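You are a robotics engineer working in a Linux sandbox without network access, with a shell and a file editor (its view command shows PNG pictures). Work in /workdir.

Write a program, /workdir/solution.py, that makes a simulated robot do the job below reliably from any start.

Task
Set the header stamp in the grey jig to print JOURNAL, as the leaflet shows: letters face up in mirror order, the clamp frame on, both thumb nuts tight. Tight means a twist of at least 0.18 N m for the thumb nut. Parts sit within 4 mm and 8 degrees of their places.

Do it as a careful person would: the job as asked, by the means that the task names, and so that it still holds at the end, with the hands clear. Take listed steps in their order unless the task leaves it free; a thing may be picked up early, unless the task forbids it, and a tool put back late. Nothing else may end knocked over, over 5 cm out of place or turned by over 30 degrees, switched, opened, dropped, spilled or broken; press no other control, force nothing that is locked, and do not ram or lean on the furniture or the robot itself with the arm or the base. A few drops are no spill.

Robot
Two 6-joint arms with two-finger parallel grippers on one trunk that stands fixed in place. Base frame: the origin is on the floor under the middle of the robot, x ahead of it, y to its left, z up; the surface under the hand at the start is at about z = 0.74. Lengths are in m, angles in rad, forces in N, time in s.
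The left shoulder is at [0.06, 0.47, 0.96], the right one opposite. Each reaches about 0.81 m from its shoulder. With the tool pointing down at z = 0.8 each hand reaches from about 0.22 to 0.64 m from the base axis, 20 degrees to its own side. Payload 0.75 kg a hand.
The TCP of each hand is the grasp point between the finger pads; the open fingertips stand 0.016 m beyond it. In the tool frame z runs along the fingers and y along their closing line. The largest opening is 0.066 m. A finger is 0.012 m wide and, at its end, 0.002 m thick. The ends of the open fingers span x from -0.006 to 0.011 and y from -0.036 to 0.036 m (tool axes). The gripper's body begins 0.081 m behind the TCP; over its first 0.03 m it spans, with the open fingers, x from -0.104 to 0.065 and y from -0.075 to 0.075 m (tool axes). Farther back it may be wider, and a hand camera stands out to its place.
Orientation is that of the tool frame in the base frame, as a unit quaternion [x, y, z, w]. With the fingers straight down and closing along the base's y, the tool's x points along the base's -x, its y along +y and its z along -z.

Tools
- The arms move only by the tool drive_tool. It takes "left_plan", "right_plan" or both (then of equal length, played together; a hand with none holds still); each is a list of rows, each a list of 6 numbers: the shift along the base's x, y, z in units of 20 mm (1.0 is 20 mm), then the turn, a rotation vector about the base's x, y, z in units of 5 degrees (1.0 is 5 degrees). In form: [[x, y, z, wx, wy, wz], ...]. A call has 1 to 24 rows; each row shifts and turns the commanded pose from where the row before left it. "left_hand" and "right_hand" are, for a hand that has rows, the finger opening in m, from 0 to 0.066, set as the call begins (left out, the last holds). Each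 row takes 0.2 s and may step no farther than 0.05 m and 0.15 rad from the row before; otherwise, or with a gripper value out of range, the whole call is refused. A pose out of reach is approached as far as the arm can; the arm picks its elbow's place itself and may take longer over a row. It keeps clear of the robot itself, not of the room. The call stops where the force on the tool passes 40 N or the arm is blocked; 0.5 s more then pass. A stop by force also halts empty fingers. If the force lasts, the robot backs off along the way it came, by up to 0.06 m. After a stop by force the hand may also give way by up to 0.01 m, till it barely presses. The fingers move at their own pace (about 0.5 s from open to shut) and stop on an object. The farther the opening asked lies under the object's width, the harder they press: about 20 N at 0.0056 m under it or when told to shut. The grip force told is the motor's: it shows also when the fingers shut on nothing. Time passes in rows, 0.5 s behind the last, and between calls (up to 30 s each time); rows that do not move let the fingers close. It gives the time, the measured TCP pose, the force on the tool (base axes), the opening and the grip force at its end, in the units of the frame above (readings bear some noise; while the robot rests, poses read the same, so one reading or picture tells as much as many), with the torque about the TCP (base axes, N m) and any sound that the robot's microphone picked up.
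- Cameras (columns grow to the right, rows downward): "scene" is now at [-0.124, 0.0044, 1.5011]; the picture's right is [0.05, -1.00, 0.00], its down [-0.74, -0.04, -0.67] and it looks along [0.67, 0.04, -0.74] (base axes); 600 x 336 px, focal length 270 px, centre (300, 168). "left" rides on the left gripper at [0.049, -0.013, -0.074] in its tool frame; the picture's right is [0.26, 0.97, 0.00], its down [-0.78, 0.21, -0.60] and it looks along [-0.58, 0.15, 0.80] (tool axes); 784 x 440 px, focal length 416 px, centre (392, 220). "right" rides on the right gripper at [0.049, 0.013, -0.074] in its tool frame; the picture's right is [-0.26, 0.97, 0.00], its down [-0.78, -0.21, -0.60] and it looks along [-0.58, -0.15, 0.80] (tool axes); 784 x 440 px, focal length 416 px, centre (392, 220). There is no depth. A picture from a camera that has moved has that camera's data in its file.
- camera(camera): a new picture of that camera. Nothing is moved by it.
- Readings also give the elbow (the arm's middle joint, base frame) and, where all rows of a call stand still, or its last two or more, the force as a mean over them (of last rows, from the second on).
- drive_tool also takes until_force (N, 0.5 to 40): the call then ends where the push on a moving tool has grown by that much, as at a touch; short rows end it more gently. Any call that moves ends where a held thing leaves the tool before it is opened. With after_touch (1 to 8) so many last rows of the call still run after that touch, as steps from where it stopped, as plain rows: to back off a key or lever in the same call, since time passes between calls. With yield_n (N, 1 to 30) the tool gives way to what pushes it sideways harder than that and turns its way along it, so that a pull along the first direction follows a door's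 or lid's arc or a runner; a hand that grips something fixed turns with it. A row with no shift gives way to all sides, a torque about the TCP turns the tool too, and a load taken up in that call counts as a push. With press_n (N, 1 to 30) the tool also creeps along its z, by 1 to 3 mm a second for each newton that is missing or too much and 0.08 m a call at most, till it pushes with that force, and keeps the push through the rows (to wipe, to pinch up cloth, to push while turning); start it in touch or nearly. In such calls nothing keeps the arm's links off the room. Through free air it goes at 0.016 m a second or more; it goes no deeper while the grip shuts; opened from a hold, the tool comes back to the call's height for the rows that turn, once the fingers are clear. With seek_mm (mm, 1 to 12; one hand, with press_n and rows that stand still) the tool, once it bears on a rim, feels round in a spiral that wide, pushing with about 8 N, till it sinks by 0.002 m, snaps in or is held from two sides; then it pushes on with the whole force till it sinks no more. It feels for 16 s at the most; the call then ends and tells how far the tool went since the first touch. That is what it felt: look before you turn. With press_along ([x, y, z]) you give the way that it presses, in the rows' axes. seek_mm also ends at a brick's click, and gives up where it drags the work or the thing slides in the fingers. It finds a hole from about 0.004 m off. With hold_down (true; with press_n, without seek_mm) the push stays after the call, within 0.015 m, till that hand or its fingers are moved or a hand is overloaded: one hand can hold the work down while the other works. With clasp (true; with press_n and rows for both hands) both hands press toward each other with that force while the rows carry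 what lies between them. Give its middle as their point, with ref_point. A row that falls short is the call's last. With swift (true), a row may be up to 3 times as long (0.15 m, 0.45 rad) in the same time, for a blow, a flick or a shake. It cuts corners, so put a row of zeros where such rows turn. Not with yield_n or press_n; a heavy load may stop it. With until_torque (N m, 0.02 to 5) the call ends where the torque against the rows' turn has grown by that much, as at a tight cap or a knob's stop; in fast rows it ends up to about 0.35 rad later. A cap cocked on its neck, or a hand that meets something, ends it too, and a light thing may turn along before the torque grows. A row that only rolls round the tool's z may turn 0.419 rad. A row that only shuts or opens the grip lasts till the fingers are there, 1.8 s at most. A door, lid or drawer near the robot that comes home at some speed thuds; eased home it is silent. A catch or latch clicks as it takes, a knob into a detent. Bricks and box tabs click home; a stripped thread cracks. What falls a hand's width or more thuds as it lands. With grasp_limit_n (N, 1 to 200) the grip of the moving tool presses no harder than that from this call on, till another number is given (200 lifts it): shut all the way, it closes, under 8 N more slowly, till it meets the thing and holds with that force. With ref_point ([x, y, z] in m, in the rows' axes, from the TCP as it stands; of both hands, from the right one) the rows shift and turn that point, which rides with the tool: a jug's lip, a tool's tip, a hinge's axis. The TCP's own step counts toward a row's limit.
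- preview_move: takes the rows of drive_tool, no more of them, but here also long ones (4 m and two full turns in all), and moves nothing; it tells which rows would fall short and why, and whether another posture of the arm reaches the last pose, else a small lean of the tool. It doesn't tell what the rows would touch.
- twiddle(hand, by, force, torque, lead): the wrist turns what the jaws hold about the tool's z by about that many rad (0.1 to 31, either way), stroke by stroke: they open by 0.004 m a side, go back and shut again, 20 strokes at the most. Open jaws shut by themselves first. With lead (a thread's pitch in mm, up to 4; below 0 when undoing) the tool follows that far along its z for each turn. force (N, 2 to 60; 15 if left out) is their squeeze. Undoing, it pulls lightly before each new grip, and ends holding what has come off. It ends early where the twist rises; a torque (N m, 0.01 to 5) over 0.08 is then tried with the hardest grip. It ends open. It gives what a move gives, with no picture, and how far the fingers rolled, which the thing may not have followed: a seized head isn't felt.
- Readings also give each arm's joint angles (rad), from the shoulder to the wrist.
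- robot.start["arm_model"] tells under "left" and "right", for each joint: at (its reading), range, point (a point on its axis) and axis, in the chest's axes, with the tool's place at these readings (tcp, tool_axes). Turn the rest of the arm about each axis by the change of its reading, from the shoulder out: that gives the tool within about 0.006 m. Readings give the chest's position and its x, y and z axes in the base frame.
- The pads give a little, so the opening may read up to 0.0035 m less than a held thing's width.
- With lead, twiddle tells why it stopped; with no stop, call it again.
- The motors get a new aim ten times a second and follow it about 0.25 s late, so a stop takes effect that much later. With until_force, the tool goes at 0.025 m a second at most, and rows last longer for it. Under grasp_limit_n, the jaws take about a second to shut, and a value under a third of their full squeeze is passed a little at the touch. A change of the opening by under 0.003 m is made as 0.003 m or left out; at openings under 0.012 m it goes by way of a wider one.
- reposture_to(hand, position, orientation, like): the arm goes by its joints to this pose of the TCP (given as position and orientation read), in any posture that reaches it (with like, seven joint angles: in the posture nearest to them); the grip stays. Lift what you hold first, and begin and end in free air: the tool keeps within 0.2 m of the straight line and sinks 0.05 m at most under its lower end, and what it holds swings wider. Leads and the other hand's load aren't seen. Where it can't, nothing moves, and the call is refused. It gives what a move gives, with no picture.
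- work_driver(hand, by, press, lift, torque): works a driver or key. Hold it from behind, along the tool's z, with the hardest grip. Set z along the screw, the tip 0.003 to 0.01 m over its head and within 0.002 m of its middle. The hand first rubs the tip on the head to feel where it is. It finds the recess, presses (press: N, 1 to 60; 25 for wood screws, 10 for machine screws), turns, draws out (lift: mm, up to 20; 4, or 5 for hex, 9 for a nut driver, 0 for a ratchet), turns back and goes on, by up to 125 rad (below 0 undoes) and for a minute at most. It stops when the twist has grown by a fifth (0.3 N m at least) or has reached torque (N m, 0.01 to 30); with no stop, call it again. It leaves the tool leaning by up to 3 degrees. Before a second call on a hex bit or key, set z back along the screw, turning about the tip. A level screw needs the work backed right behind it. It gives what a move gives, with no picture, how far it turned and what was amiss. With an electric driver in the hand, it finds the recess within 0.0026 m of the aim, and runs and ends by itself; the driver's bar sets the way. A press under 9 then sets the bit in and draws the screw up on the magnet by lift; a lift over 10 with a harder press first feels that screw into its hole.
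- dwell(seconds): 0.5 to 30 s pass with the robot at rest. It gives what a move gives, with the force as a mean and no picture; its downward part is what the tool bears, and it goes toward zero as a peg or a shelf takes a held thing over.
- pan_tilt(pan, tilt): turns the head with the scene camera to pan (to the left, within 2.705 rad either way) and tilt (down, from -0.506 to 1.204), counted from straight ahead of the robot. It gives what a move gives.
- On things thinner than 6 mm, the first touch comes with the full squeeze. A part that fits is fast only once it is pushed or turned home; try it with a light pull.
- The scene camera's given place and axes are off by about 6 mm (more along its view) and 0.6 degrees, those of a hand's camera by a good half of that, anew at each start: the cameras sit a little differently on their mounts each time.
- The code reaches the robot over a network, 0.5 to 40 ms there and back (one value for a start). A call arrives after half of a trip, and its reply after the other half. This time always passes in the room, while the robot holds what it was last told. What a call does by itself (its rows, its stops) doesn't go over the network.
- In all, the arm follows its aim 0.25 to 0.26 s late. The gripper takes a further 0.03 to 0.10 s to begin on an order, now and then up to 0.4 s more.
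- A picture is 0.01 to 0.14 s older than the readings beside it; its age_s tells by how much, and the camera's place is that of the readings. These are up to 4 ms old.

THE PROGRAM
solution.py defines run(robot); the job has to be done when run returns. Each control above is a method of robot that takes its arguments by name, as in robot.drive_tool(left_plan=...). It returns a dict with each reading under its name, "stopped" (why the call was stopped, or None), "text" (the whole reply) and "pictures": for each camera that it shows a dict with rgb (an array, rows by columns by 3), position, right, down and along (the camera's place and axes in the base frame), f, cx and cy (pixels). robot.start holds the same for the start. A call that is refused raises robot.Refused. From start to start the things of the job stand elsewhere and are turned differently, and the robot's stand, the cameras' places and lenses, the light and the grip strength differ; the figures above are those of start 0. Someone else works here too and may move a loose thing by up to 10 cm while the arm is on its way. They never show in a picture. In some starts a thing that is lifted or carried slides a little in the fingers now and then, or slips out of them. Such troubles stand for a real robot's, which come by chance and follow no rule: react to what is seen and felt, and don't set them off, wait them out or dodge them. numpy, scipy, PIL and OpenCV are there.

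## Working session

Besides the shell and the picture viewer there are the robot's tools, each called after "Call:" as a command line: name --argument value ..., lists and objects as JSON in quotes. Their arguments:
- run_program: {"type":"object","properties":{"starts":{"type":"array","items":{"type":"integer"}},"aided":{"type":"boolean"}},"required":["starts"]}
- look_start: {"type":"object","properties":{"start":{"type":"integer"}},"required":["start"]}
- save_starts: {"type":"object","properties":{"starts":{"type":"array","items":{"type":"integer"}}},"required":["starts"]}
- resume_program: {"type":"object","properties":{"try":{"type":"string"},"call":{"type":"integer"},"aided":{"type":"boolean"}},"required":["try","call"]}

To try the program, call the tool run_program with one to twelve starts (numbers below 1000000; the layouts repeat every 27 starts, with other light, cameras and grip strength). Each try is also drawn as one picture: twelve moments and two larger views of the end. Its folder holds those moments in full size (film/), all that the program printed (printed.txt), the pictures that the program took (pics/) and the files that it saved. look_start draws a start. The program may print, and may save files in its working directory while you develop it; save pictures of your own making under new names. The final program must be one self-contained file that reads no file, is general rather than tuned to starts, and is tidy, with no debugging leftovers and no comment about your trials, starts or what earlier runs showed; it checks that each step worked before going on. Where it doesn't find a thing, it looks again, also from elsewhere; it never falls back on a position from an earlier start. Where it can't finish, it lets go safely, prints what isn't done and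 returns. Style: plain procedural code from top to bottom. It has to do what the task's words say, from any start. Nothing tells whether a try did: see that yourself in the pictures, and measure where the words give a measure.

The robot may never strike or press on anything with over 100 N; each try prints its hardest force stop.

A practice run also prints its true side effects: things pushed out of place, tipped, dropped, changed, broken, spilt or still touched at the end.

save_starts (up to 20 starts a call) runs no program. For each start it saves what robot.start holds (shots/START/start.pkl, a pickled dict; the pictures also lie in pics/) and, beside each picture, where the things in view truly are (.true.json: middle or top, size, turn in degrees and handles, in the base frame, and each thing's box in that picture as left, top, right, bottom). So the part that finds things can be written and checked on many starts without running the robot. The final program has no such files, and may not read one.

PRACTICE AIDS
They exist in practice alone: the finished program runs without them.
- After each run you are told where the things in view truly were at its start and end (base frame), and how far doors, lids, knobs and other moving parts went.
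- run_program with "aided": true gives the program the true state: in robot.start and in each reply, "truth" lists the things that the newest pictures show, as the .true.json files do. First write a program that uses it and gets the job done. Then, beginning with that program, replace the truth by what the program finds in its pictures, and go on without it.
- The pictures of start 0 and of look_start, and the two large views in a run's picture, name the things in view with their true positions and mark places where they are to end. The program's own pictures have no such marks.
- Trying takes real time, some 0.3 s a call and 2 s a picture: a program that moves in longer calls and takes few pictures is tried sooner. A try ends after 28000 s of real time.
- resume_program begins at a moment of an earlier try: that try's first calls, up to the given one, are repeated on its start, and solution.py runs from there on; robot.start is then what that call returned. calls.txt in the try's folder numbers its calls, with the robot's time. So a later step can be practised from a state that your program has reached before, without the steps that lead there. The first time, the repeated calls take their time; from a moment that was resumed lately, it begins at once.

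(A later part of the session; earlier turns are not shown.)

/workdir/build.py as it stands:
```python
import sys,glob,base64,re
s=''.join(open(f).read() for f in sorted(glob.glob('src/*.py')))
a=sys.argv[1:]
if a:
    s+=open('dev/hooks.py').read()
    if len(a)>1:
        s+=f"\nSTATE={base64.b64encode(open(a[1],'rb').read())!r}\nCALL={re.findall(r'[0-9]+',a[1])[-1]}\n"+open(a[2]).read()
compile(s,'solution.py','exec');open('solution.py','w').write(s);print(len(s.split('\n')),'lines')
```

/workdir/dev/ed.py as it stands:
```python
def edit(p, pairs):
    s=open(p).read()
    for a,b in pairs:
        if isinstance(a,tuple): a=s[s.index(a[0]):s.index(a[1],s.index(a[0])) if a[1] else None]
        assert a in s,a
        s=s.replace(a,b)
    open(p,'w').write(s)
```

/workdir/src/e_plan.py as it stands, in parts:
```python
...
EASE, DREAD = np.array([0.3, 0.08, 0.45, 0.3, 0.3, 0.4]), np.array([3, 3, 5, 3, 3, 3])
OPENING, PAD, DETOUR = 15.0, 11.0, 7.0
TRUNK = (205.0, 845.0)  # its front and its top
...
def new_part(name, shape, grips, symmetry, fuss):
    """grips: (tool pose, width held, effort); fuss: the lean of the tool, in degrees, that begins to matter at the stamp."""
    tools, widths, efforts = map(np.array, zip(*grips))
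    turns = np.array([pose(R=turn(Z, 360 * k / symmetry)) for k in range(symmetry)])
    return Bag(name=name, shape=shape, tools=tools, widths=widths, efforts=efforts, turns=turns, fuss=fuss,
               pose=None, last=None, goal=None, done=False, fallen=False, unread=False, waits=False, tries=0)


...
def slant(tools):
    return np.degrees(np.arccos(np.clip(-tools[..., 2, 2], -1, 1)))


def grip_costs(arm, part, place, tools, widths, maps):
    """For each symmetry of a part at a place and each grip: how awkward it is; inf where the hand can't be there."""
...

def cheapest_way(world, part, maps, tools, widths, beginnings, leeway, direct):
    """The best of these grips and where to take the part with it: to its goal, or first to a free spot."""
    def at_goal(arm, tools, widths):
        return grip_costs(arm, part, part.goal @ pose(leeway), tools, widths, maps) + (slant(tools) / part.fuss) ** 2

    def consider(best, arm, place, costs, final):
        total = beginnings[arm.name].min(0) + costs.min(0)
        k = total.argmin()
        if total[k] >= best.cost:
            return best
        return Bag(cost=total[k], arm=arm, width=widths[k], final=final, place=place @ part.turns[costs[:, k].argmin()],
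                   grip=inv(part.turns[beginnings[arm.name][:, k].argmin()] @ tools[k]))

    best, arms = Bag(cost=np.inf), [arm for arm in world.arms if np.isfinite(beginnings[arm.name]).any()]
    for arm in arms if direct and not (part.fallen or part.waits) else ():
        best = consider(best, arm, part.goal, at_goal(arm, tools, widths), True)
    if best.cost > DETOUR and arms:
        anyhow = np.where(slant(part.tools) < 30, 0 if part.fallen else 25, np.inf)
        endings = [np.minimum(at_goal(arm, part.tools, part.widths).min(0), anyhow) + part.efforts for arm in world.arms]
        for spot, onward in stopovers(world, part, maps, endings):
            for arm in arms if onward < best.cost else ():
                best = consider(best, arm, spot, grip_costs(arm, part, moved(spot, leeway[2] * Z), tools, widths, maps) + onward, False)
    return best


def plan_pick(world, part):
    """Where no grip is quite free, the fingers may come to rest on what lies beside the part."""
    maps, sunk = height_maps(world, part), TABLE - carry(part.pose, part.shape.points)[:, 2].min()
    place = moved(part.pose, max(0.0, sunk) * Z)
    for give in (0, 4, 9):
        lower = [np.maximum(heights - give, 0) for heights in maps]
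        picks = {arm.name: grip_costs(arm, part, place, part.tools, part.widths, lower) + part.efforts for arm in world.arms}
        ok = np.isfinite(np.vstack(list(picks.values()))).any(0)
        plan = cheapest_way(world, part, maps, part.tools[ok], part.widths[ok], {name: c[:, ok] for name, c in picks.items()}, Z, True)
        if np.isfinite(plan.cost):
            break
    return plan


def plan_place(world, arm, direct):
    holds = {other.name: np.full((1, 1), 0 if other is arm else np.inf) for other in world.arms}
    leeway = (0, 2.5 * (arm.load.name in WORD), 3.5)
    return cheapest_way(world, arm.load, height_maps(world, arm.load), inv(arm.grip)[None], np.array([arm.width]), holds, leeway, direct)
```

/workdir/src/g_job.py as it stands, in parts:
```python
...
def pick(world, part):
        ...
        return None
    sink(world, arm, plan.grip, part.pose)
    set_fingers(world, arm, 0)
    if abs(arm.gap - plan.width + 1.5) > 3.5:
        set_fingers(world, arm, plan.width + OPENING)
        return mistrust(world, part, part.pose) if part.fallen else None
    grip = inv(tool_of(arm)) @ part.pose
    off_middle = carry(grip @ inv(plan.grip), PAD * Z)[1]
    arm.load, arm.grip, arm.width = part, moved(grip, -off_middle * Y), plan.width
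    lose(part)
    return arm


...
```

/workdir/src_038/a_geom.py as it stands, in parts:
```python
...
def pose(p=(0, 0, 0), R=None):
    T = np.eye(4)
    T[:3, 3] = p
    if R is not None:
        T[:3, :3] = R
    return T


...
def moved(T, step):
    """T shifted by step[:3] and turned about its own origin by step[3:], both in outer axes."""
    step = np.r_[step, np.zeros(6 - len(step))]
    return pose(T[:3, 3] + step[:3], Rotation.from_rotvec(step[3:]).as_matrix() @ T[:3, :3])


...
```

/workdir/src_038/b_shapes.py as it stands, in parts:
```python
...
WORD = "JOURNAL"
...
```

```bash
cd /workdir && python3 - <<'E'
import sys; sys.path.insert(0,'dev')
from ed import edit
edit('src/e_plan.py',[
('''def cheapest_way(world, part, maps, tools, widths, beginnings, leeway, direct):
    """The best of these grips and where to take the part with it: to its goal, or first to a free spot."""
    def at_goal(arm, tools, widths):
        return grip_costs(arm, part, part.goal @ pose(leeway), tools, widths, maps) + (slant(tools) / part.fuss) ** 2
''','''def cheapest_way(world, part, maps, tools, widths, beginnings, held, direct):
    """The best of these grips and where to take the part with it: to its goal, or first to a free spot.

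    A grip that is yet to be taken needs room to spare at the goal, so that it still does once it is held."""
    aside = 2.5 * (part.name in WORD)
    strict, lenient = [(0, 0, 1), (0, 1.6 * aside, 5)], [(0, aside, 3.5)]

    def at_goal(arm, tools, widths, shifts):
        costs = np.max([grip_costs(arm, part, part.goal @ pose(shift), tools, widths, maps) for shift in shifts], 0)
        return costs + (slant(tools) / part.fuss) ** 2 + SETBACK * part.goes.count(arm.name)
'''),
('at_goal(arm, tools, widths), True)','at_goal(arm, tools, widths, lenient if held else strict), True)'),
('at_goal(arm, part.tools, part.widths).min(0)','at_goal(arm, part.tools, part.widths, strict).min(0)'),
('''                best = consider(best, arm, spot, grip_costs(arm, part, moved(spot, leeway[2] * Z), tools, widths, maps) + onward, False)''',
 '''                costs = grip_costs(arm, part, moved(spot, (3.5 if held else 1) * Z), tools, widths, maps)
                best = consider(best, arm, spot, costs + onward, False)'''),
('for name, c in picks.items()}, Z, True)','for name, c in picks.items()}, False, True)'),
('''    leeway = (0, 2.5 * (arm.load.name in WORD), 3.5)
''',''),
('np.array([arm.width]), holds, leeway, direct)','np.array([arm.width]), holds, True, direct)'),
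('OPENING, PAD, DETOUR = 15.0, 11.0, 7.0','OPENING, PAD = 15.0, 11.0\nDETOUR, SETBACK = 7.0, 1.5  # costs of a stop on the way, and of each earlier go at the goal with the same arm'),
('waits=False, tries=0)','waits=False, tries=0, goes=[])'),
])
edit('src/g_job.py',[
('''    arm.load, arm.grip, arm.width = part, moved(grip, -off_middle * Y), plan.width
''','''    arm.load, arm.grip, arm.width = part, moved(grip, -off_middle * Y), plan.width
    part.goes += [arm.name] * plan.final
'''),
])
E
python3 dev/loop.py | grep -v "^   "; for r in 163:221 167:243 175:243 166:375 181:73 164:97; do s=${r%:*}; c=${r#*:}; echo "== $r"; grep -n "^\[$c " runs/039_start$s/log.txt | head -1 | cut -d: -f1 | { read n; sed -n "$((n-14)),$((n+8))p" runs/039_start$s/log.txt | grep -v "miss .* elbow" | cut -c1-200; }; done
```

```text
R right 8.800979300122025 True
(0, 0, 1) [[3.67]] [1.57] [1.95] [0.68 1.02 0.5  0.34 1.18 2.16]
(0, 0, 3.5) [[3.51]] [1.59] [2.] [0.68 1.02 0.5  0.33 1.18 2.16]
(0, 1, 3.5) [[2.63]] [1.7] [2.12] [0.68 1.02 0.49 0.33 1.18 2.16]
(0, 2.5, 3.5) [[2.83]] [1.86] [2.32] [0.68 1.03 0.47 0.33 1.19 2.17]
U right 7.413374608709506 True
(0, 0, 1) [[3.19]] [1.46] [1.88] [0.69 1.01 0.5  0.23 1.23 2.16]
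(0, 0, 3.5) [[3.22]] [1.49] [1.94] [0.69 1.   0.5  0.23 1.23 2.16]
(0, 1, 3.5) [[2.35]] [1.59] [2.06] [0.69 1.01 0.49 0.23 1.24 2.16]
(0, 2.5, 3.5) [[2.54]] [1.75] [2.25] [0.69 1.01 0.48 0.23 1.24 2.17]
== 163:221
[212 419s]  plan first nut left cost 6.4 final True w 25.5 tool in part [-4.8  2.8 20.9] z [ 0.43 -0.25 -0.87] x [-0.7  0.4 -0.5] to 467.5 -71.9 792.0 0.0 0.0 -50.0 lean 0
[213 425s]     travel right True [ 300. -400.  980.] miss -0.2 0.1 3.9 0.2 0.4 0.1 gap 66.1
[214 428s]     travel left True [614. 201. 831.] miss -0.4 0.6 -1.8 0.2 0.1 0.0 gap 65.8
[215 428s]   refind first nut True score 0.79 alike 0.82 n 141 moved 0.3 -0.3 0.4 0.1 0.0 0.0 | truth-est [-2.9 -0.5 -1.1] yaw 19.0 tilt 0
[215 428s]  SEATED first nut False 186.4 249.5 -51.4 0.1 -0.0 -0.0 in stamp 186.6 157.2 0.6 0.1 -0.0 -0.0
[216 430s]    line_up True -0.5 -0.1 -1.8 0.1 0.0 -0.0 z 4.6
[217 431s]    sink -1.5 0.1 -0.8 0.1 0.2 -0.2 in stamp 185.1 157.3 -0.2 0.3 0.2 -0.2
[218 432s]    fingers 0 -> 0.0 force 15.9
[219 433s]    fingers 40.5 -> 40.0 force 0.0
[219 433s]  SEATED first nut False 186.4 249.5 -51.4 0.1 -0.0 -0.0 in stamp 186.6 157.2 0.6 0.1 -0.0 -0.0
[219 433s] PART first nut real 755s cpu 95s
[219 433s]  plan first nut left cost 6.4 final True w 25.5 tool in part [-4.8  2.8 20.9] z [ 0.43 -0.25 -0.87] x [-0.7  0.4 -0.5] to 467.5 -71.9 792.0 0.0 0.0 -50.0 lean 0
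[220 437s]     travel left True [614. 200. 831.] miss -0.4 0.4 0.3 0.1 0.3 0.1 gap 66.1
[221 437s]   refind first nut False score 0.21 alike 0.20 n 151 moved -15.8 -8.3 7.3 0.0 -179.8 -0.8 | truth-est [77.9 77.7  4.6] yaw -36.7 tilt 0
[221 437s]   noticed first nut  718.8 247.8 741.0 -0.0 -0.1 -0.0 lean 0 | truth-est [-2.8 -0.8 -1.5] yaw 16.0 tilt 0
[221 437s]  SEATED first nut False 251.3 319.7 -51.0 -0.0 -0.1 -0.0 in stamp 251.6 227.4 1.0 -0.0 -0.1 -0.0
[221 437s]  plan first nut left cost 8.2 final True w 25.5 tool in part [-5.8  2.1 20.6] z [ 0.53 -0.19 -0.83] x [-0.8  0.3 -0.6] to 467.5 -71.9 792.0 0.0 0.0 -50.0 lean 0
[222 446s]     travel left True [669. 266. 831.] miss 0.5 -0.5 -0.3 -0.1 -0.1 0.0 gap 66.1
[223 446s]   refind first nut True score 0.80 alike 0.83 n 141 moved -0.2 0.2 0.4 0.0 -0.2 0.0 | truth-est [-2.6 -0.9 -1.9] yaw 16.0 tilt 0
[223 446s]  SEATED first nut False 251.2 319.9 -50.6 0.0 -0.3 -0.0 in stamp 251.4 227.6 1.4 0.0 -0.3 -0.0
[224 448s]    line_up True -1.3 0.1 -0.2 -0.1 -0.2 0.0 z 5.4
== 167:243
[234 470s]     travel left True [300. 400. 980.] miss 0.5 -0.1 1.6 0.0 -0.2 0.3 gap 66.0
[235 474s]     travel right True [573. -85. 831.] miss 1.3 -1.2 -2.7 -0.2 0.3 -0.2 gap 65.8
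[236 474s]   refind first nut True score 0.79 alike 0.83 n 140 moved 1.3 -1.5 -0.6 -0.0 0.0 -0.0 | truth-est [ 6.1 -6.9 -0.1] yaw -27.0 tilt 0
[236 474s]  SEATED first nut False 153.4 -88.8 -52.4 -0.0 -0.0 -0.6 in stamp 152.4 -182.6 -0.4 -0.0 -0.0 -0.6
[238 478s]    line_up True 0.5 -0.9 -0.5 -0.1 0.1 -0.1 z 3.6
[239 478s]    sink 0.1 -1.4 -0.8 -0.1 0.2 -0.1 in stamp 152.5 -184.0 -1.2 -0.1 0.2 -0.7
[240 479s]    fingers 0 -> 0.0 force 20.5
[241 481s]    fingers 40.5 -> 40.0 force 0.1
[241 481s]  SEATED first nut False 153.4 -88.8 -52.4 -0.0 -0.0 -0.6 in stamp 152.4 -182.6 -0.4 -0.0 -0.0 -0.6
[241 481s] PART first nut real 831s cpu 119s
[241 481s]  plan first nut right cost 7.4 final True w 25.5 tool in part [-4.5 -3.7 20.7] z [ 0.41  0.34 -0.85] x [-0.6 -0.5 -0.5] to 458.5 33.7 792.0 0.0 0.0 30.6 lean 0
[242 484s]     travel right True [574. -87. 831.] miss 0.6 -0.4 -2.2 0.1 -0.0 -0.0 gap 66.0
[243 484s]   refind first nut False score 0.13 alike 0.19 n 169 moved -5.7 -1.4 10.0 0.0 -179.9 -0.0 | truth-est [-77.2  -3.6   2.9] yaw 22.3 tilt 0
[244 491s]     travel right True [ 300. -400.  980.] miss -0.8 2.2 5.9 0.2 -0.5 0.2 gap 66.0
[247 497s]     travel right True [ 469. -113.  894.] miss -0.3 -1.2 -4.4 -0.4 0.6 0.1 gap 66.0
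[248 497s]   noticed first nut  523.0 -53.4 739.8 0.0 -0.0 0.0 lean 0 | truth-est [ 6.  -6.6 -0.3] yaw -30.0 tilt 0
[248 497s]  SEATED first nut False 64.5 -87.1 -52.2 0.0 -0.0 -0.6 in stamp 63.6 -179.9 -0.2 0.0 -0.0 -0.6
[248 497s] PART first nut real 861s cpu 126s
[248 497s]  plan first nut right cost 2.9 final True w 25.5 tool in part [-3.5 -1.3 21.1] z [ 0.32  0.12 -0.94] x [-0.9 -0.3 -0.3] to 458.5 33.7 792.0 0.0 0.0 50.6 lean 0
[249 502s]     travel right True [495. -63. 831.] miss 0.7 1.6 1.9 0.3 -0.4 0.2 gap 66.0
[250 502s]   refind first nut True score 0.81 alike 0.83 n 140 moved -0.2 0.3 -0.5 0.0 0.1 0.0 | truth-est [ 6.1 -6.9  0.2] yaw -30.0 tilt 0
== 175:243
[232 459s]     travel left True [300. 400. 980.] miss 0.3 -1.8 2.7 -0.2 -0.3 0.0 gap 65.9
[233 464s]     travel right True [ 600. -187.  831.] miss 1.1 -1.7 -0.9 -0.3 -0.1 0.2 gap 65.9
[234 464s]   refind first nut True score 0.66 alike 0.53 n 125 moved 2.1 -1.7 -2.7 0.1 0.1 0.0 | truth-est [-4.4 -1.3  2.1] yaw 8.0 tilt 0
[234 464s]  SEATED first nut False 152.0 -95.9 -54.6 0.1 0.1 -0.3 in stamp 151.5 -188.6 -2.6 0.1 0.1 -0.3
[236 469s]    line_up True 0.4 0.2 2.5 0.3 -0.4 -0.1 z 1.4
[237 470s]    sink 0.4 0.1 0.9 0.3 -0.4 -0.0 in stamp 151.9 -188.5 -1.8 0.4 -0.3 -0.3
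[238 471s]    fingers 0 -> 0.0 force 18.5
[239 473s]    fingers 40.5 -> 40.0 force 0.1
[239 473s]  SEATED first nut False 152.0 -95.9 -54.6 0.1 0.1 -0.3 in stamp 151.5 -188.6 -2.6 0.1 0.1 -0.3
[239 473s] PART first nut real 811s cpu 112s
[239 473s]  plan first nut right cost 3.2 final True w 25.5 tool in part [-3.8  0.  21.1] z [ 0.34 -0.   -0.94] x [ 0.9 -0.   0.3] to 469.5 -70.8 792.0 0.0 0.0 170.3 lean 0
[242 487s]     travel right True [ 591. -167.  831.] miss 0.6 -0.2 0.1 0.3 -0.3 -0.2 gap 65.9
[243 487s]   refind first nut False score 0.11 alike 0.40 n 158 moved -6.4 10.0 13.8 -0.0 -180.0 -0.4 | truth-est [-42.  -98.4   1.4] yaw -19.3 tilt 0
[245 500s]     travel right True [ 300. -400.  980.] miss 0.5 1.8 4.0 -0.1 0.0 0.1 gap 65.9
[248 506s]     travel right True [ 471. -198.  903.] miss -0.6 0.2 -2.5 -0.2 0.3 0.2 gap 65.9
[249 506s]   stamp right True score 0.87 alike 0.00 n 136 seen-model 0.4 0.0 -1.0 0.1 -0.1 -0.1 rest 0.2 0.3 -0.9 0.1 -0.0 -0.1
[249 506s]   noticed first nut  577.9 -253.6 739.7 0.0 0.0 -0.0 lean 0 | truth-est [-4.9 -1.4 -0.2] yaw 11.0 tilt 0
[249 506s]  SEATED first nut False 108.4 -182.6 -52.3 0.0 0.0 -0.3 in stamp 107.6 -275.2 -0.3 0.0 0.0 -0.3
[249 506s] PART first nut real 858s cpu 122s
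[249 506s]  plan first nut right cost 0.1 final True w 25.5 tool in part [-0.6  0.5 20.4] z [ 0.05 -0.04 -1.  ] x [-0.8  0.6 -0.1] to 469.5 -71.0 792.0 0.0 0.0 40.3 lean 0
[250 514s]     travel right True [ 574. -250.  830.] miss 0.1 -1.1 -1.4 -0.0 0.3 -0.1 gap 65.9
== 166:375
[366 675s]     travel right True [ 628. -192.  831.] miss -1.4 -1.3 0.5 -0.0 -0.5 -0.3 gap 65.9
[367 675s]   refind second nut True score 0.77 alike 0.84 n 141 moved 1.8 -0.7 0.6 0.1 -0.2 0.0 | truth-est [ 0.8 -2.2 -1.3] yaw 41.0 tilt 0
[367 675s]  SEATED second nut False 206.7 -284.1 -51.2 0.1 -0.3 -0.2 in stamp 205.8 -192.6 0.8 0.1 -0.3 -0.2
[370 680s]    line_up True 0.1 0.8 -0.8 0.1 -0.2 0.0 z 4.8
[371 681s]    sink -0.2 0.7 0.2 0.1 -0.2 0.0 in stamp 205.6 -191.9 1.1 0.2 -0.5 -0.2
[372 682s]    fingers 0 -> 0.0 force 13.1
[373 683s]    fingers 40.5 -> 39.5 force 0.0
[373 683s]  SEATED second nut False 206.7 -284.1 -51.2 0.1 -0.3 -0.2 in stamp 205.8 -192.6 0.8 0.1 -0.3 -0.2
[373 683s] PART second nut real 1151s cpu 135s
[373 683s]  plan second nut right cost 9.6 final False w 25.5 tool in part [-4.8 -2.8 20.9] z [ 0.43  0.25 -0.87] x [-0.8 -0.4 -0.5] to 350.0 70.0 740.0 0.0 0.0 10.0 lean 0
[374 687s]     travel right True [ 629. -193.  831.] miss -0.2 0.8 -2.0 -0.2 0.3 0.3 gap 65.7
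[375 687s]   refind second nut False score 0.14 alike 0.19 n 168 moved -3.4 10.5 13.9 0.0 180.0 0.3 | truth-est [  35.2 -101.7   -2.2] yaw 17.1 tilt 0
[375 687s]   noticed second nut  700.5 -259.0 741.1 -0.1 -0.3 -0.0 lean 0 | truth-est [ 0.5 -2.  -1.6] yaw 40.0 tilt 0
[375 687s]  SEATED second nut False 238.0 -373.3 -50.9 -0.1 -0.3 -0.2 in stamp 236.9 -281.9 1.1 -0.1 -0.3 -0.2
[375 687s]  plan second nut right cost 9.3 final False w 25.5 tool in part [-4.9 -1.8 20.9] z [ 0.44  0.16 -0.88] x [-0.8 -0.3 -0.5] to 350.0 70.0 740.0 0.0 0.0 10.0 lean 0
[376 695s]     travel right True [ 661. -273.  831.] miss 0.9 -1.7 2.4 0.2 -0.4 -0.4 gap 65.7
[377 695s]   refind second nut True score 0.76 alike 0.84 n 141 moved 0.2 0.1 0.1 0.1 -0.2 0.0 | truth-est [ 0.3 -2.1 -1.7] yaw 40.0 tilt 0
[377 695s]  SEATED second nut False 238.2 -373.2 -50.8 -0.0 -0.5 -0.2 in stamp 237.1 -281.8 1.2 -0.0 -0.5 -0.2
== 181:73
[64 161s]    sink -0.9 -0.6 0.5 -0.2 0.1 -0.0 in stamp -0.9 -48.0 30.0 -0.2 0.1 -0.0
[65 162s]    swing 3 [ 0.  -5.9  0. ] in stamp -0.6 -51.7 29.6 -1.4 0.1 -0.0
[66 163s]    swing 1 [ 0.  -3.8  0. ] in stamp -0.4 -51.2 29.3 -1.2 0.1 0.1
[67 164s]    fingers 35.0 -> 34.7 force 0.0
[68 166s]     travel left True [462. -24. 859.] miss -0.2 -0.5 -0.4 -0.1 0.1 0.2 gap 34.7
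[69 167s]    fingers 66.0 -> 65.9 force 0.0
[70 167s]   stamp left True score 0.92 alike 0.00 n 465 seen-model 0.1 -0.6 -0.1 -0.1 -0.4 -0.0 rest 0.1 -0.4 -0.1 -0.0 -0.3 -0.0
[70 167s]   refind J True score 0.73 alike 0.90 n 92 moved -0.1 0.2 0.1 0.3 0.0 0.5 | truth-est [ 2.2 -1.   0.1] yaw -0.8 tilt 0
[70 167s]  SEATED J True -0.4 -0.3 -0.6 -0.9 0.1 0.6 in stamp -0.4 -51.2 29.4 -0.9 0.1 0.6
[70 167s]  SEATED O False -138.8 -162.9 -26.7 0.1 -0.1 -4.3 in stamp -139.4 -198.3 3.3 0.1 -0.1 -4.3
[70 167s] PART O real 296s cpu 44s
[70 167s]  plan O right cost 3.6 final True w 20.0 tool in part [ 0.   0.2 35.6] z [-0.    0.26 -0.97] x [-0.   1.   0.3] to 462.1 -15.0 770.0 0.0 0.0 0.2 lean 0
[71 172s]     travel left True [300. 400. 980.] miss 0.8 -0.1 3.5 -0.2 -0.0 -0.2 gap 65.9
[72 176s]     travel right True [ 322. -192.  831.] miss 1.5 -0.2 0.8 0.2 -0.1 0.2 gap 65.9
[73 176s]   refind O False score 0.08 alike -0.01 n 120 moved 0.4 -0.4 -0.0 0.1 -0.1 -0.1 | truth-est [ 29.4 -11.7   0.3] yaw -3.8 tilt 0
[73 176s]   noticed O  350.5 -189.6 743.7 0.0 0.1 -7.4 lean 0 | truth-est [ 2.4 -0.4 -0.2] yaw -0.6 tilt 0
[73 176s]  SEATED O False -111.6 -174.6 -26.3 0.0 0.1 -7.6 in stamp -112.2 -210.2 3.7 0.0 0.1 -7.6
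[73 176s]  plan O right cost 3.6 final True w 20.0 tool in part [ 0.   0.2 35.6] z [-0.    0.26 -0.97] x [-0.   1.   0.3] to 462.1 -15.0 770.0 0.0 0.0 0.2 lean 0
[74 182s]     travel right True [ 349. -203.  831.] miss -0.2 0.4 -0.7 -0.2 0.0 -0.2 gap 65.9
[75 182s]   refind O True score 0.84 alike 0.87 n 120 moved -0.1 -0.4 0.1 -0.0 0.0 0.2 | truth-est [ 2.6 -0.  -0.3] yaw -0.7 tilt 0
[75 182s]  SEATED O False -111.7 -175.0 -26.2 0.0 0.1 -7.5 in stamp -112.3 -210.6 3.8 0.0 0.1 -7.5
[76 184s]    line_up True -0.4 0.1 -0.1 -0.1 0.1 0.0 z 7.8
== 164:97
[88 199s] PART O real 379s cpu 51s
[88 199s]  plan O right cost 3.4 final True w 20.0 tool in part [ 0.   0.2 35.6] z [-0.    0.26 -0.97] x [-0.   1.   0.3] to 512.6 -70.6 770.0 0.0 0.0 -0.4 lean 0
[90 208s]     travel right True [ 509. -290.  831.] miss 1.8 0.1 1.9 -0.1 -0.0 0.2 gap 65.9
[91 208s]   refind O True score 0.84 alike 0.84 n 128 moved -0.9 -0.3 1.0 0.0 -0.2 -0.4 | truth-est [ 5.2  4.7 -0.5] yaw -0.1 tilt 0
[91 208s]  SEATED O False -0.7 -206.1 -26.0 0.1 -0.3 -14.5 in stamp 0.6 -241.8 4.0 0.1 -0.3 -14.5
[92 210s]    line_up True 0.1 1.0 0.1 -0.1 0.0 0.1 z 8.0
[93 210s]    sink -0.0 0.7 0.2 -0.1 -0.0 0.3 in stamp 0.6 -241.1 4.2 0.0 -0.3 -14.2
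[94 211s]    fingers 0 -> 0.0 force 25.9
[95 212s]    fingers 35.0 -> 35.2 force 0.1
[95 212s]  SEATED O False -0.7 -206.1 -26.0 0.1 -0.3 -14.5 in stamp 0.6 -241.8 4.0 0.1 -0.3 -14.5
[95 212s] PART O real 394s cpu 52s
[95 212s]  plan O right cost 3.4 final True w 20.0 tool in part [ 0.   0.2 35.6] z [-0.    0.26 -0.97] x [-0.   1.   0.3] to 512.6 -70.6 770.0 0.0 0.0 -0.4 lean 0
[96 215s]     travel right True [ 508. -290.  831.] miss 0.2 -0.8 -0.8 0.0 -0.2 -0.1 gap 65.9
[97 215s]   refind O False score 0.05 alike 0.09 n 97 moved -1.9 4.2 0.1 -0.3 -0.2 -0.1 | truth-est [ -5.9 -47.5  -0.5] yaw -0.0 tilt 0
[97 215s]   noticed O FALLEN 546.8 -326.1 743.0 -0.2 -0.4 163.1 lean 0 | truth-est [5.3 6.2 0.5] yaw -0.1 tilt 0
[97 215s]  SEATED O False 34.1 -255.5 -27.0 -0.2 -0.4 163.5 in stamp 35.8 -290.9 3.0 -0.2 -0.4 163.5
[97 215s]  plan O right cost 7.0 final False w 20.0 tool in part [-0.  0. 36.] z [ 0. -0. -1.] x [-0.  1. -0.] to 365.0 -5.0 740.0 0.0 0.0 0.0 lean 0
[99 232s]     travel right True [ 546. -326.  830.] miss -0.1 -0.6 1.1 0.2 0.1 -0.0 gap 65.9
[100 232s]   refind O True score 0.83 alike 0.62 n 103 moved -0.7 0.2 1.5 0.2 0.1 -0.1 | truth-est [ 6.   6.  -1.1] yaw -0.0 tilt 0
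[100 232s]   noticed O  546.1 -325.8 744.0 0.1 -0.2 163.1 lean 0 | truth-est [ 5.9  5.9 -0.5] yaw -0.1 tilt 0
[100 232s]  SEATED O False 33.4 -255.2 -26.0 0.1 -0.2 163.4 in stamp 35.1 -290.6 4.0 0.1 -0.2 163.4
[101 238s]     travel right True [ 519. -318.  837.] miss -0.4 -0.3 0.9 -0.2 0.1 0.0 gap 65.9
```

```bash
cd /workdir && grep "roll 0.07\|TWIST\|TIGHT\|roll 5.70\|fingers 0" runs/039_start166/log.txt | tail -n 110 | cut -c1-150; grep -n "out of reach" -B8 -A8 runs/039_start182/log.txt | cut -c1-220
```

```text
[58 146s]    fingers 0 -> 19.0 force 21.0
[78 179s]    fingers 0 -> 19.0 force 20.9
[96 204s]    fingers 0 -> 19.2 force 21.1
[110 232s]    fingers 0 -> 19.0 force 21.1
[128 264s]    fingers 0 -> 19.0 force 20.7
[147 296s]    fingers 0 -> 19.0 force 21.1
[165 325s]    fingers 0 -> 19.0 force 21.4
[182 349s]    fingers 0 -> 19.0 force 20.9
[198 382s]    fingers 0 -> 39.5 force 21.1
[221 430s]    fingers 0 -> 39.5 force 20.9
[239 472s]    fingers 0 -> 39.5 force 20.9
[258 513s]    fingers 0 -> 24.6 force 20.7
[276 540s]    fingers 0 -> 24.4 force 20.8
[277 545s]    roll 5.70 True q5 2.84 twist 0.05 gap 24.4 pads [  0.1 -90.7  54.8]
[284 556s]    fingers 0 -> 24.6 force 21.0
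[285 561s]    roll 5.70 True q5 2.84 twist 0.02 gap 24.5 pads [ -0.7 -92.4  56. ]
[290 568s]    fingers 0 -> 24.5 force 21.3
[291 574s]    roll 5.70 True q5 2.84 twist 0.02 gap 24.4 pads [ -0.2 -91.9  54.5]
[296 582s]    fingers 0 -> 24.6 force 21.1
[297 588s]    roll 5.70 True q5 2.85 twist 0.04 gap 24.4 pads [ -0.1 -91.1  55.5]
[302 595s]    fingers 0 -> 24.6 force 21.2
[303 599s]    roll 5.70 True q5 2.84 twist -0.00 gap 24.4 pads [ -0.5 -92.2  56.3]
[308 607s]    fingers 0 -> 24.6 force 20.9
[309 610s]    roll 5.70 True q5 2.84 twist 0.00 gap 24.4 pads [ -0.6 -92.4  55.2]
[314 618s]    fingers 0 -> 24.8 force 20.7
[315 621s]    roll 5.70 False q5 0.84 twist -0.05 gap 24.4 pads [ -0.2 -92.5  53.1]
[319 626s]    fingers 0 -> 24.4 force 21.1
[320 627s]    roll 0.07 True q5 0.88 twist 0.10 gap 24.4 pads [  0.4 -92.7  57.9]
[321 627s]    roll 0.07 True q5 0.94 twist 0.10 gap 24.4 pads [  0.4 -92.8  57.9]
[322 628s]    roll 0.07 True q5 1.00 twist 0.14 gap 24.4 pads [  0.4 -92.8  57.9]
[323 629s]    roll 0.07 True q5 1.06 twist 0.18 gap 24.4 pads [  0.1 -92.8  57.9]
[324 629s]    roll 0.07 True q5 1.13 twist 0.21 gap 24.4 pads [  0.  -92.7  57.7]
[328 634s]    fingers 0 -> 24.4 force 21.6
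[329 634s]    roll 0.07 True q5 1.16 twist 0.22 gap 24.4 pads [ -0.4 -92.5  55.5]
[330 635s]    roll 0.07 True q5 1.21 twist 0.32 gap 24.4 pads [ -0.4 -92.4  55.4]
[331 636s]    roll 0.07 True q5 1.28 twist 0.30 gap 24.5 pads [ -0.5 -92.3  55.3]
[332 637s]    roll 0.07 True q5 1.36 twist 0.25 gap 24.6 pads [ -1.  -92.   55.4]
[333 638s]    roll 0.07 True q5 1.42 twist 0.18 gap 24.6 pads [ -1.4 -91.8  55.3]
[337 642s]    fingers 0 -> 24.8 force 20.9
[338 643s]    roll 0.07 True q5 1.46 twist 0.17 gap 24.9 pads [ -0.8 -92.6  56.3]
[339 643s]    roll 0.07 True q5 1.53 twist 0.11 gap 25.1 pads [ -1.  -92.4  56.2]
[340 644s]    roll 0.07 True q5 1.60 twist 0.18 gap 25.1 pads [ -0.9 -92.3  55.9]
[341 645s]    roll 0.07 True q5 1.67 twist 0.11 gap 25.1 pads [ -0.9 -92.4  55.7]
[342 646s]    roll 0.07 True q5 1.73 twist 0.02 gap 24.8 pads [ -0.8 -92.2  55.3]
[346 650s]    fingers 0 -> 24.8 force 20.3
[347 651s]    roll 0.07 True q5 1.79 twist 0.01 gap 24.6 pads [  0.2 -92.4  56.1]
[348 652s]    roll 0.07 True q5 1.85 twist 0.10 gap 24.4 pads [  0.3 -92.5  55.9]
[349 652s]    roll 0.07 True q5 1.90 twist 0.15 gap 24.4 pads [  0.  -92.2  55.8]
[350 653s]    roll 0.07 True q5 1.96 twist 0.25 gap 24.4 pads [ -0.1 -91.9  55.8]
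[351 654s]    roll 0.07 True q5 2.03 twist 0.20 gap 24.5 pads [ -0.1 -91.6  55.6]
[356 660s]    fingers 0 -> 24.5 force 21.1
[357 661s]    roll 0.07 True q5 2.07 twist 0.20 gap 24.5 pads [ -0.9 -91.9  56.1]
[358 661s]    roll 0.07 True q5 2.14 twist 0.17 gap 24.6 pads [ -0.9 -91.4  56.1]
[359 662s]    roll 0.07 True q5 2.20 twist 0.20 gap 24.6 pads [ -0.9 -91.1  56.1]
[360 663s]    roll 0.07 True q5 2.27 twist 0.16 gap 24.8 pads [ -1.1 -90.6  56.3]
[361 664s]    roll 0.07 True q5 2.36 twist -0.00 gap 24.2 pads [ -0.9 -88.3  55.2]
[361 664s]  TWIST 0.21
[365 668s] TIGHT first nut True ('-0.9 -92.3 45.9 0.1 -0.1 -0.2', '| truth-est [ 2.8 -1.9 -0.4] yaw -87.0 tilt 0') [-177.0]
[372 682s]    fingers 0 -> 0.0 force 13.1
[382 702s]    fingers 0 -> 24.6 force 21.4
[397 734s]    fingers 0 -> 24.5 force 21.0
[415 761s]    fingers 0 -> 25.1 force 21.3
[416 764s]    roll 5.70 True q5 2.85 twist 0.04 gap 25.1 pads [-0.9 92.5 56.3]
[423 775s]    fingers 0 -> 25.1 force 20.5
[424 780s]    roll 5.70 True q5 2.84 twist -0.00 gap 25.1 pads [ 0.4 92.  55.7]
[430 790s]    fingers 0 -> 25.1 force 21.2
[431 796s]    roll 5.70 True q5 2.84 twist 0.03 gap 24.8 pads [-0.5 92.7 54.6]
[436 803s]    fingers 0 -> 24.4 force 20.8
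[437 809s]    roll 5.70 True q5 2.84 twist 0.03 gap 24.4 pads [-0.8 92.7 54.2]
[442 817s]    fingers 0 -> 24.4 force 20.5
[443 821s]    roll 5.70 True q5 2.84 twist -0.02 gap 24.4 pads [-0.  92.5 53.8]
[448 829s]    fingers 0 -> 24.4 force 20.8
[449 833s]    roll 5.70 True q5 2.84 twist -0.03 gap 24.4 pads [ 0.1 92.3 55.7]
[454 841s]    fingers 0 -> 24.5 force 21.0
[455 845s]    roll 5.70 False q5 1.05 twist -0.16 gap 23.9 pads [ 1.8 97.5 55.4]
[461 853s]    fingers 0 -> 24.5 force 20.7
[462 853s]    roll 0.07 True q5 1.08 twist 0.24 gap 24.5 pads [-0.3 93.1 56.1]
[463 854s]    roll 0.07 True q5 1.15 twist 0.26 gap 24.6 pads [ 0.2 93.7 56.2]
[464 855s]    roll 0.07 True q5 1.22 twist 0.15 gap 24.8 pads [ 0.6 94.5 56. ]
[465 856s]    roll 0.07 True q5 1.29 twist 0.03 gap 24.4 pads [ 1.2 95.1 56.1]
[466 856s]    roll 0.07 True q5 1.36 twist 0.02 gap 23.9 pads [ 1.8 95.6 56.2]
[470 861s]    fingers 0 -> 24.9 force 21.3
[471 862s]    roll 0.07 True q5 1.41 twist 0.01 gap 24.6 pads [-0.4 91.8 57.2]
[472 862s]    roll 0.07 True q5 1.48 twist 0.05 gap 24.5 pads [-0.4 91.7 56.9]
[473 863s]    roll 0.07 True q5 1.53 twist 0.16 gap 24.4 pads [-0.2 92.  56.8]
[474 864s]    roll 0.07 True q5 1.59 twist 0.25 gap 24.5 pads [ 0.2 92.4 56.8]
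[475 864s]    roll 0.07 True q5 1.66 twist 0.20 gap 24.6 pads [ 0.8 92.9 56.9]
[479 869s]    fingers 0 -> 24.8 force 20.8
[480 870s]    roll 0.07 True q5 1.70 twist 0.17 gap 25.1 pads [ 0.6 92.  56.6]
[481 871s]    roll 0.07 True q5 1.77 twist 0.15 gap 25.1 pads [ 0.2 92.2 56.1]
[482 871s]    roll 0.07 True q5 1.85 twist 0.11 gap 25.1 pads [ 0.5 92.2 55.5]
[483 872s]    roll 0.07 True q5 1.91 twist 0.09 gap 24.9 pads [ 0.4 92.2 55.5]
[484 873s]    roll 0.07 True q5 1.98 twist 0.01 gap 24.5 pads [ 0.4 92.4 55.4]
[488 878s]    fingers 0 -> 24.4 force 20.9
[489 878s]    roll 0.07 True q5 2.02 twist 0.10 gap 24.4 pads [-0.7 92.8 56.1]
[490 879s]    roll 0.07 True q5 2.08 twist 0.22 gap 24.4 pads [-0.6 92.9 56. ]
[491 880s]    roll 0.07 True q5 2.14 twist 0.22 gap 24.5 pads [-0.  93.3 56. ]
[492 880s]    roll 0.07 True q5 2.21 twist 0.21 gap 24.6 pads [ 0.4 93.5 56.2]
[493 881s]    roll 0.07 True q5 2.28 twist 0.19 gap 24.9 pads [ 1.2 93.5 56.2]
[497 886s]    fingers 0 -> 25.1 force 20.7
[498 886s]    roll 0.07 True q5 2.33 twist 0.12 gap 25.1 pads [ 0.5 92.  56.2]
[499 887s]    roll 0.07 True q5 2.39 twist 0.12 gap 25.1 pads [ 0.5 92.  56.1]
[500 888s]    roll 0.07 True q5 2.46 twist 0.01 gap 24.6 pads [ 0.4 91.9 56. ]
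[501 888s]    roll 0.07 True q5 2.52 twist 0.06 gap 24.4 pads [ 0.6 91.8 55.9]
[502 889s]    roll 0.07 True q5 2.58 twist 0.14 gap 24.4 pads [ 0.1 91.8 55.8]
[502 889s]  TWIST 0.21
[506 893s] TIGHT second nut True ('0.1 92.2 45.8 -0.0 -0.2 -0.2', '| truth-est [ 2.3 -2.4 -0.3] yaw 5.0 tilt 0') [-177.0, -85.0]
585-[433 843s]       miss -0.8 1.4 0.7 0.3 -0.1 0.1 elbow 0.52
586-[433 843s]    line_up True -0.8 1.5 0.7 0.3 -0.1 0.1 z 57.0
587-[434 844s]    fingers 0 -> 25.2 force 33.1
588-[435 844s]    roll 0.07 True q5 -2.24 twist 0.24 gap 25.1 pads [ -0.5 -91.9  56.7]
589-[436 845s]    roll 0.07 True q5 -2.17 twist 0.17 gap 25.0 pads [  0.3 -92.1  56.8]
590-[437 846s]    roll 0.07 True q5 -2.11 twist 0.20 gap 24.7 pads [  0.4 -92.1  56.8]
591-[438 846s]    roll 0.07 True q5 -2.06 twist 0.39 gap 24.7 pads [ -0.  -91.9  56.7]
592-[439 847s]    roll 0.07 True q5 -2.00 twist 0.43 gap 24.8 pads [ -0.1 -92.   56.8]
593:[440 849s]    ! drive_tool None right hand out of reach, approached as far as the arm can: row 1 (row 1: the arm is stretched; short by 0.0 m and 0.052 rad)
594-[441 850s]    fingers 38.0 -> 37.7 force 0.2
595-[443 853s]       miss -0.7 -3.1 -7.7 0.1 -0.1 -0.2 elbow 0.56
596-[444 854s]       miss 0.5 0.3 -0.4 -0.0 -0.3 -0.1 elbow 0.52
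597-[444 854s]    line_up True 0.5 0.3 -0.4 -0.0 -0.3 -0.1 z 57.0
598-[445 855s]    fingers 0 -> 24.8 force 33.0
599-[446 856s]    roll 0.07 True q5 -1.98 twist 0.43 gap 24.8 pads [  0.2 -92.2  55.6]
600-[447 857s]    roll 0.07 True q5 -1.92 twist 0.39 gap 25.0 pads [  0.7 -92.6  55.7]
601-[448 858s]    roll 0.07 True q5 -1.85 twist 0.34 gap 25.1 pads [  1.4 -93.2  55.8]
```

```bash
cd /workdir && ls && wc -l src/*.py && python3 build.py dev && wc -l solution.py && python3 -c "import ast;ast.parse(open('solution.py').read())"
```

```text
build.py
dev
pics
runs
shots
solution.py
src
src_015
src_016
src_021
src_024
src_025
src_028
src_029
src_033
src_035
src_036
src_038
start0
v
   60 src/a_geom.py
   97 src/b_kin.py
  132 src/b_shapes.py
  227 src/c_vision.py
  221 src/d_arms.py
  221 src/e_plan.py
  463 src/f_find.py
  380 src/g_job.py
 1801 total
1912 lines
1911 solution.py
```

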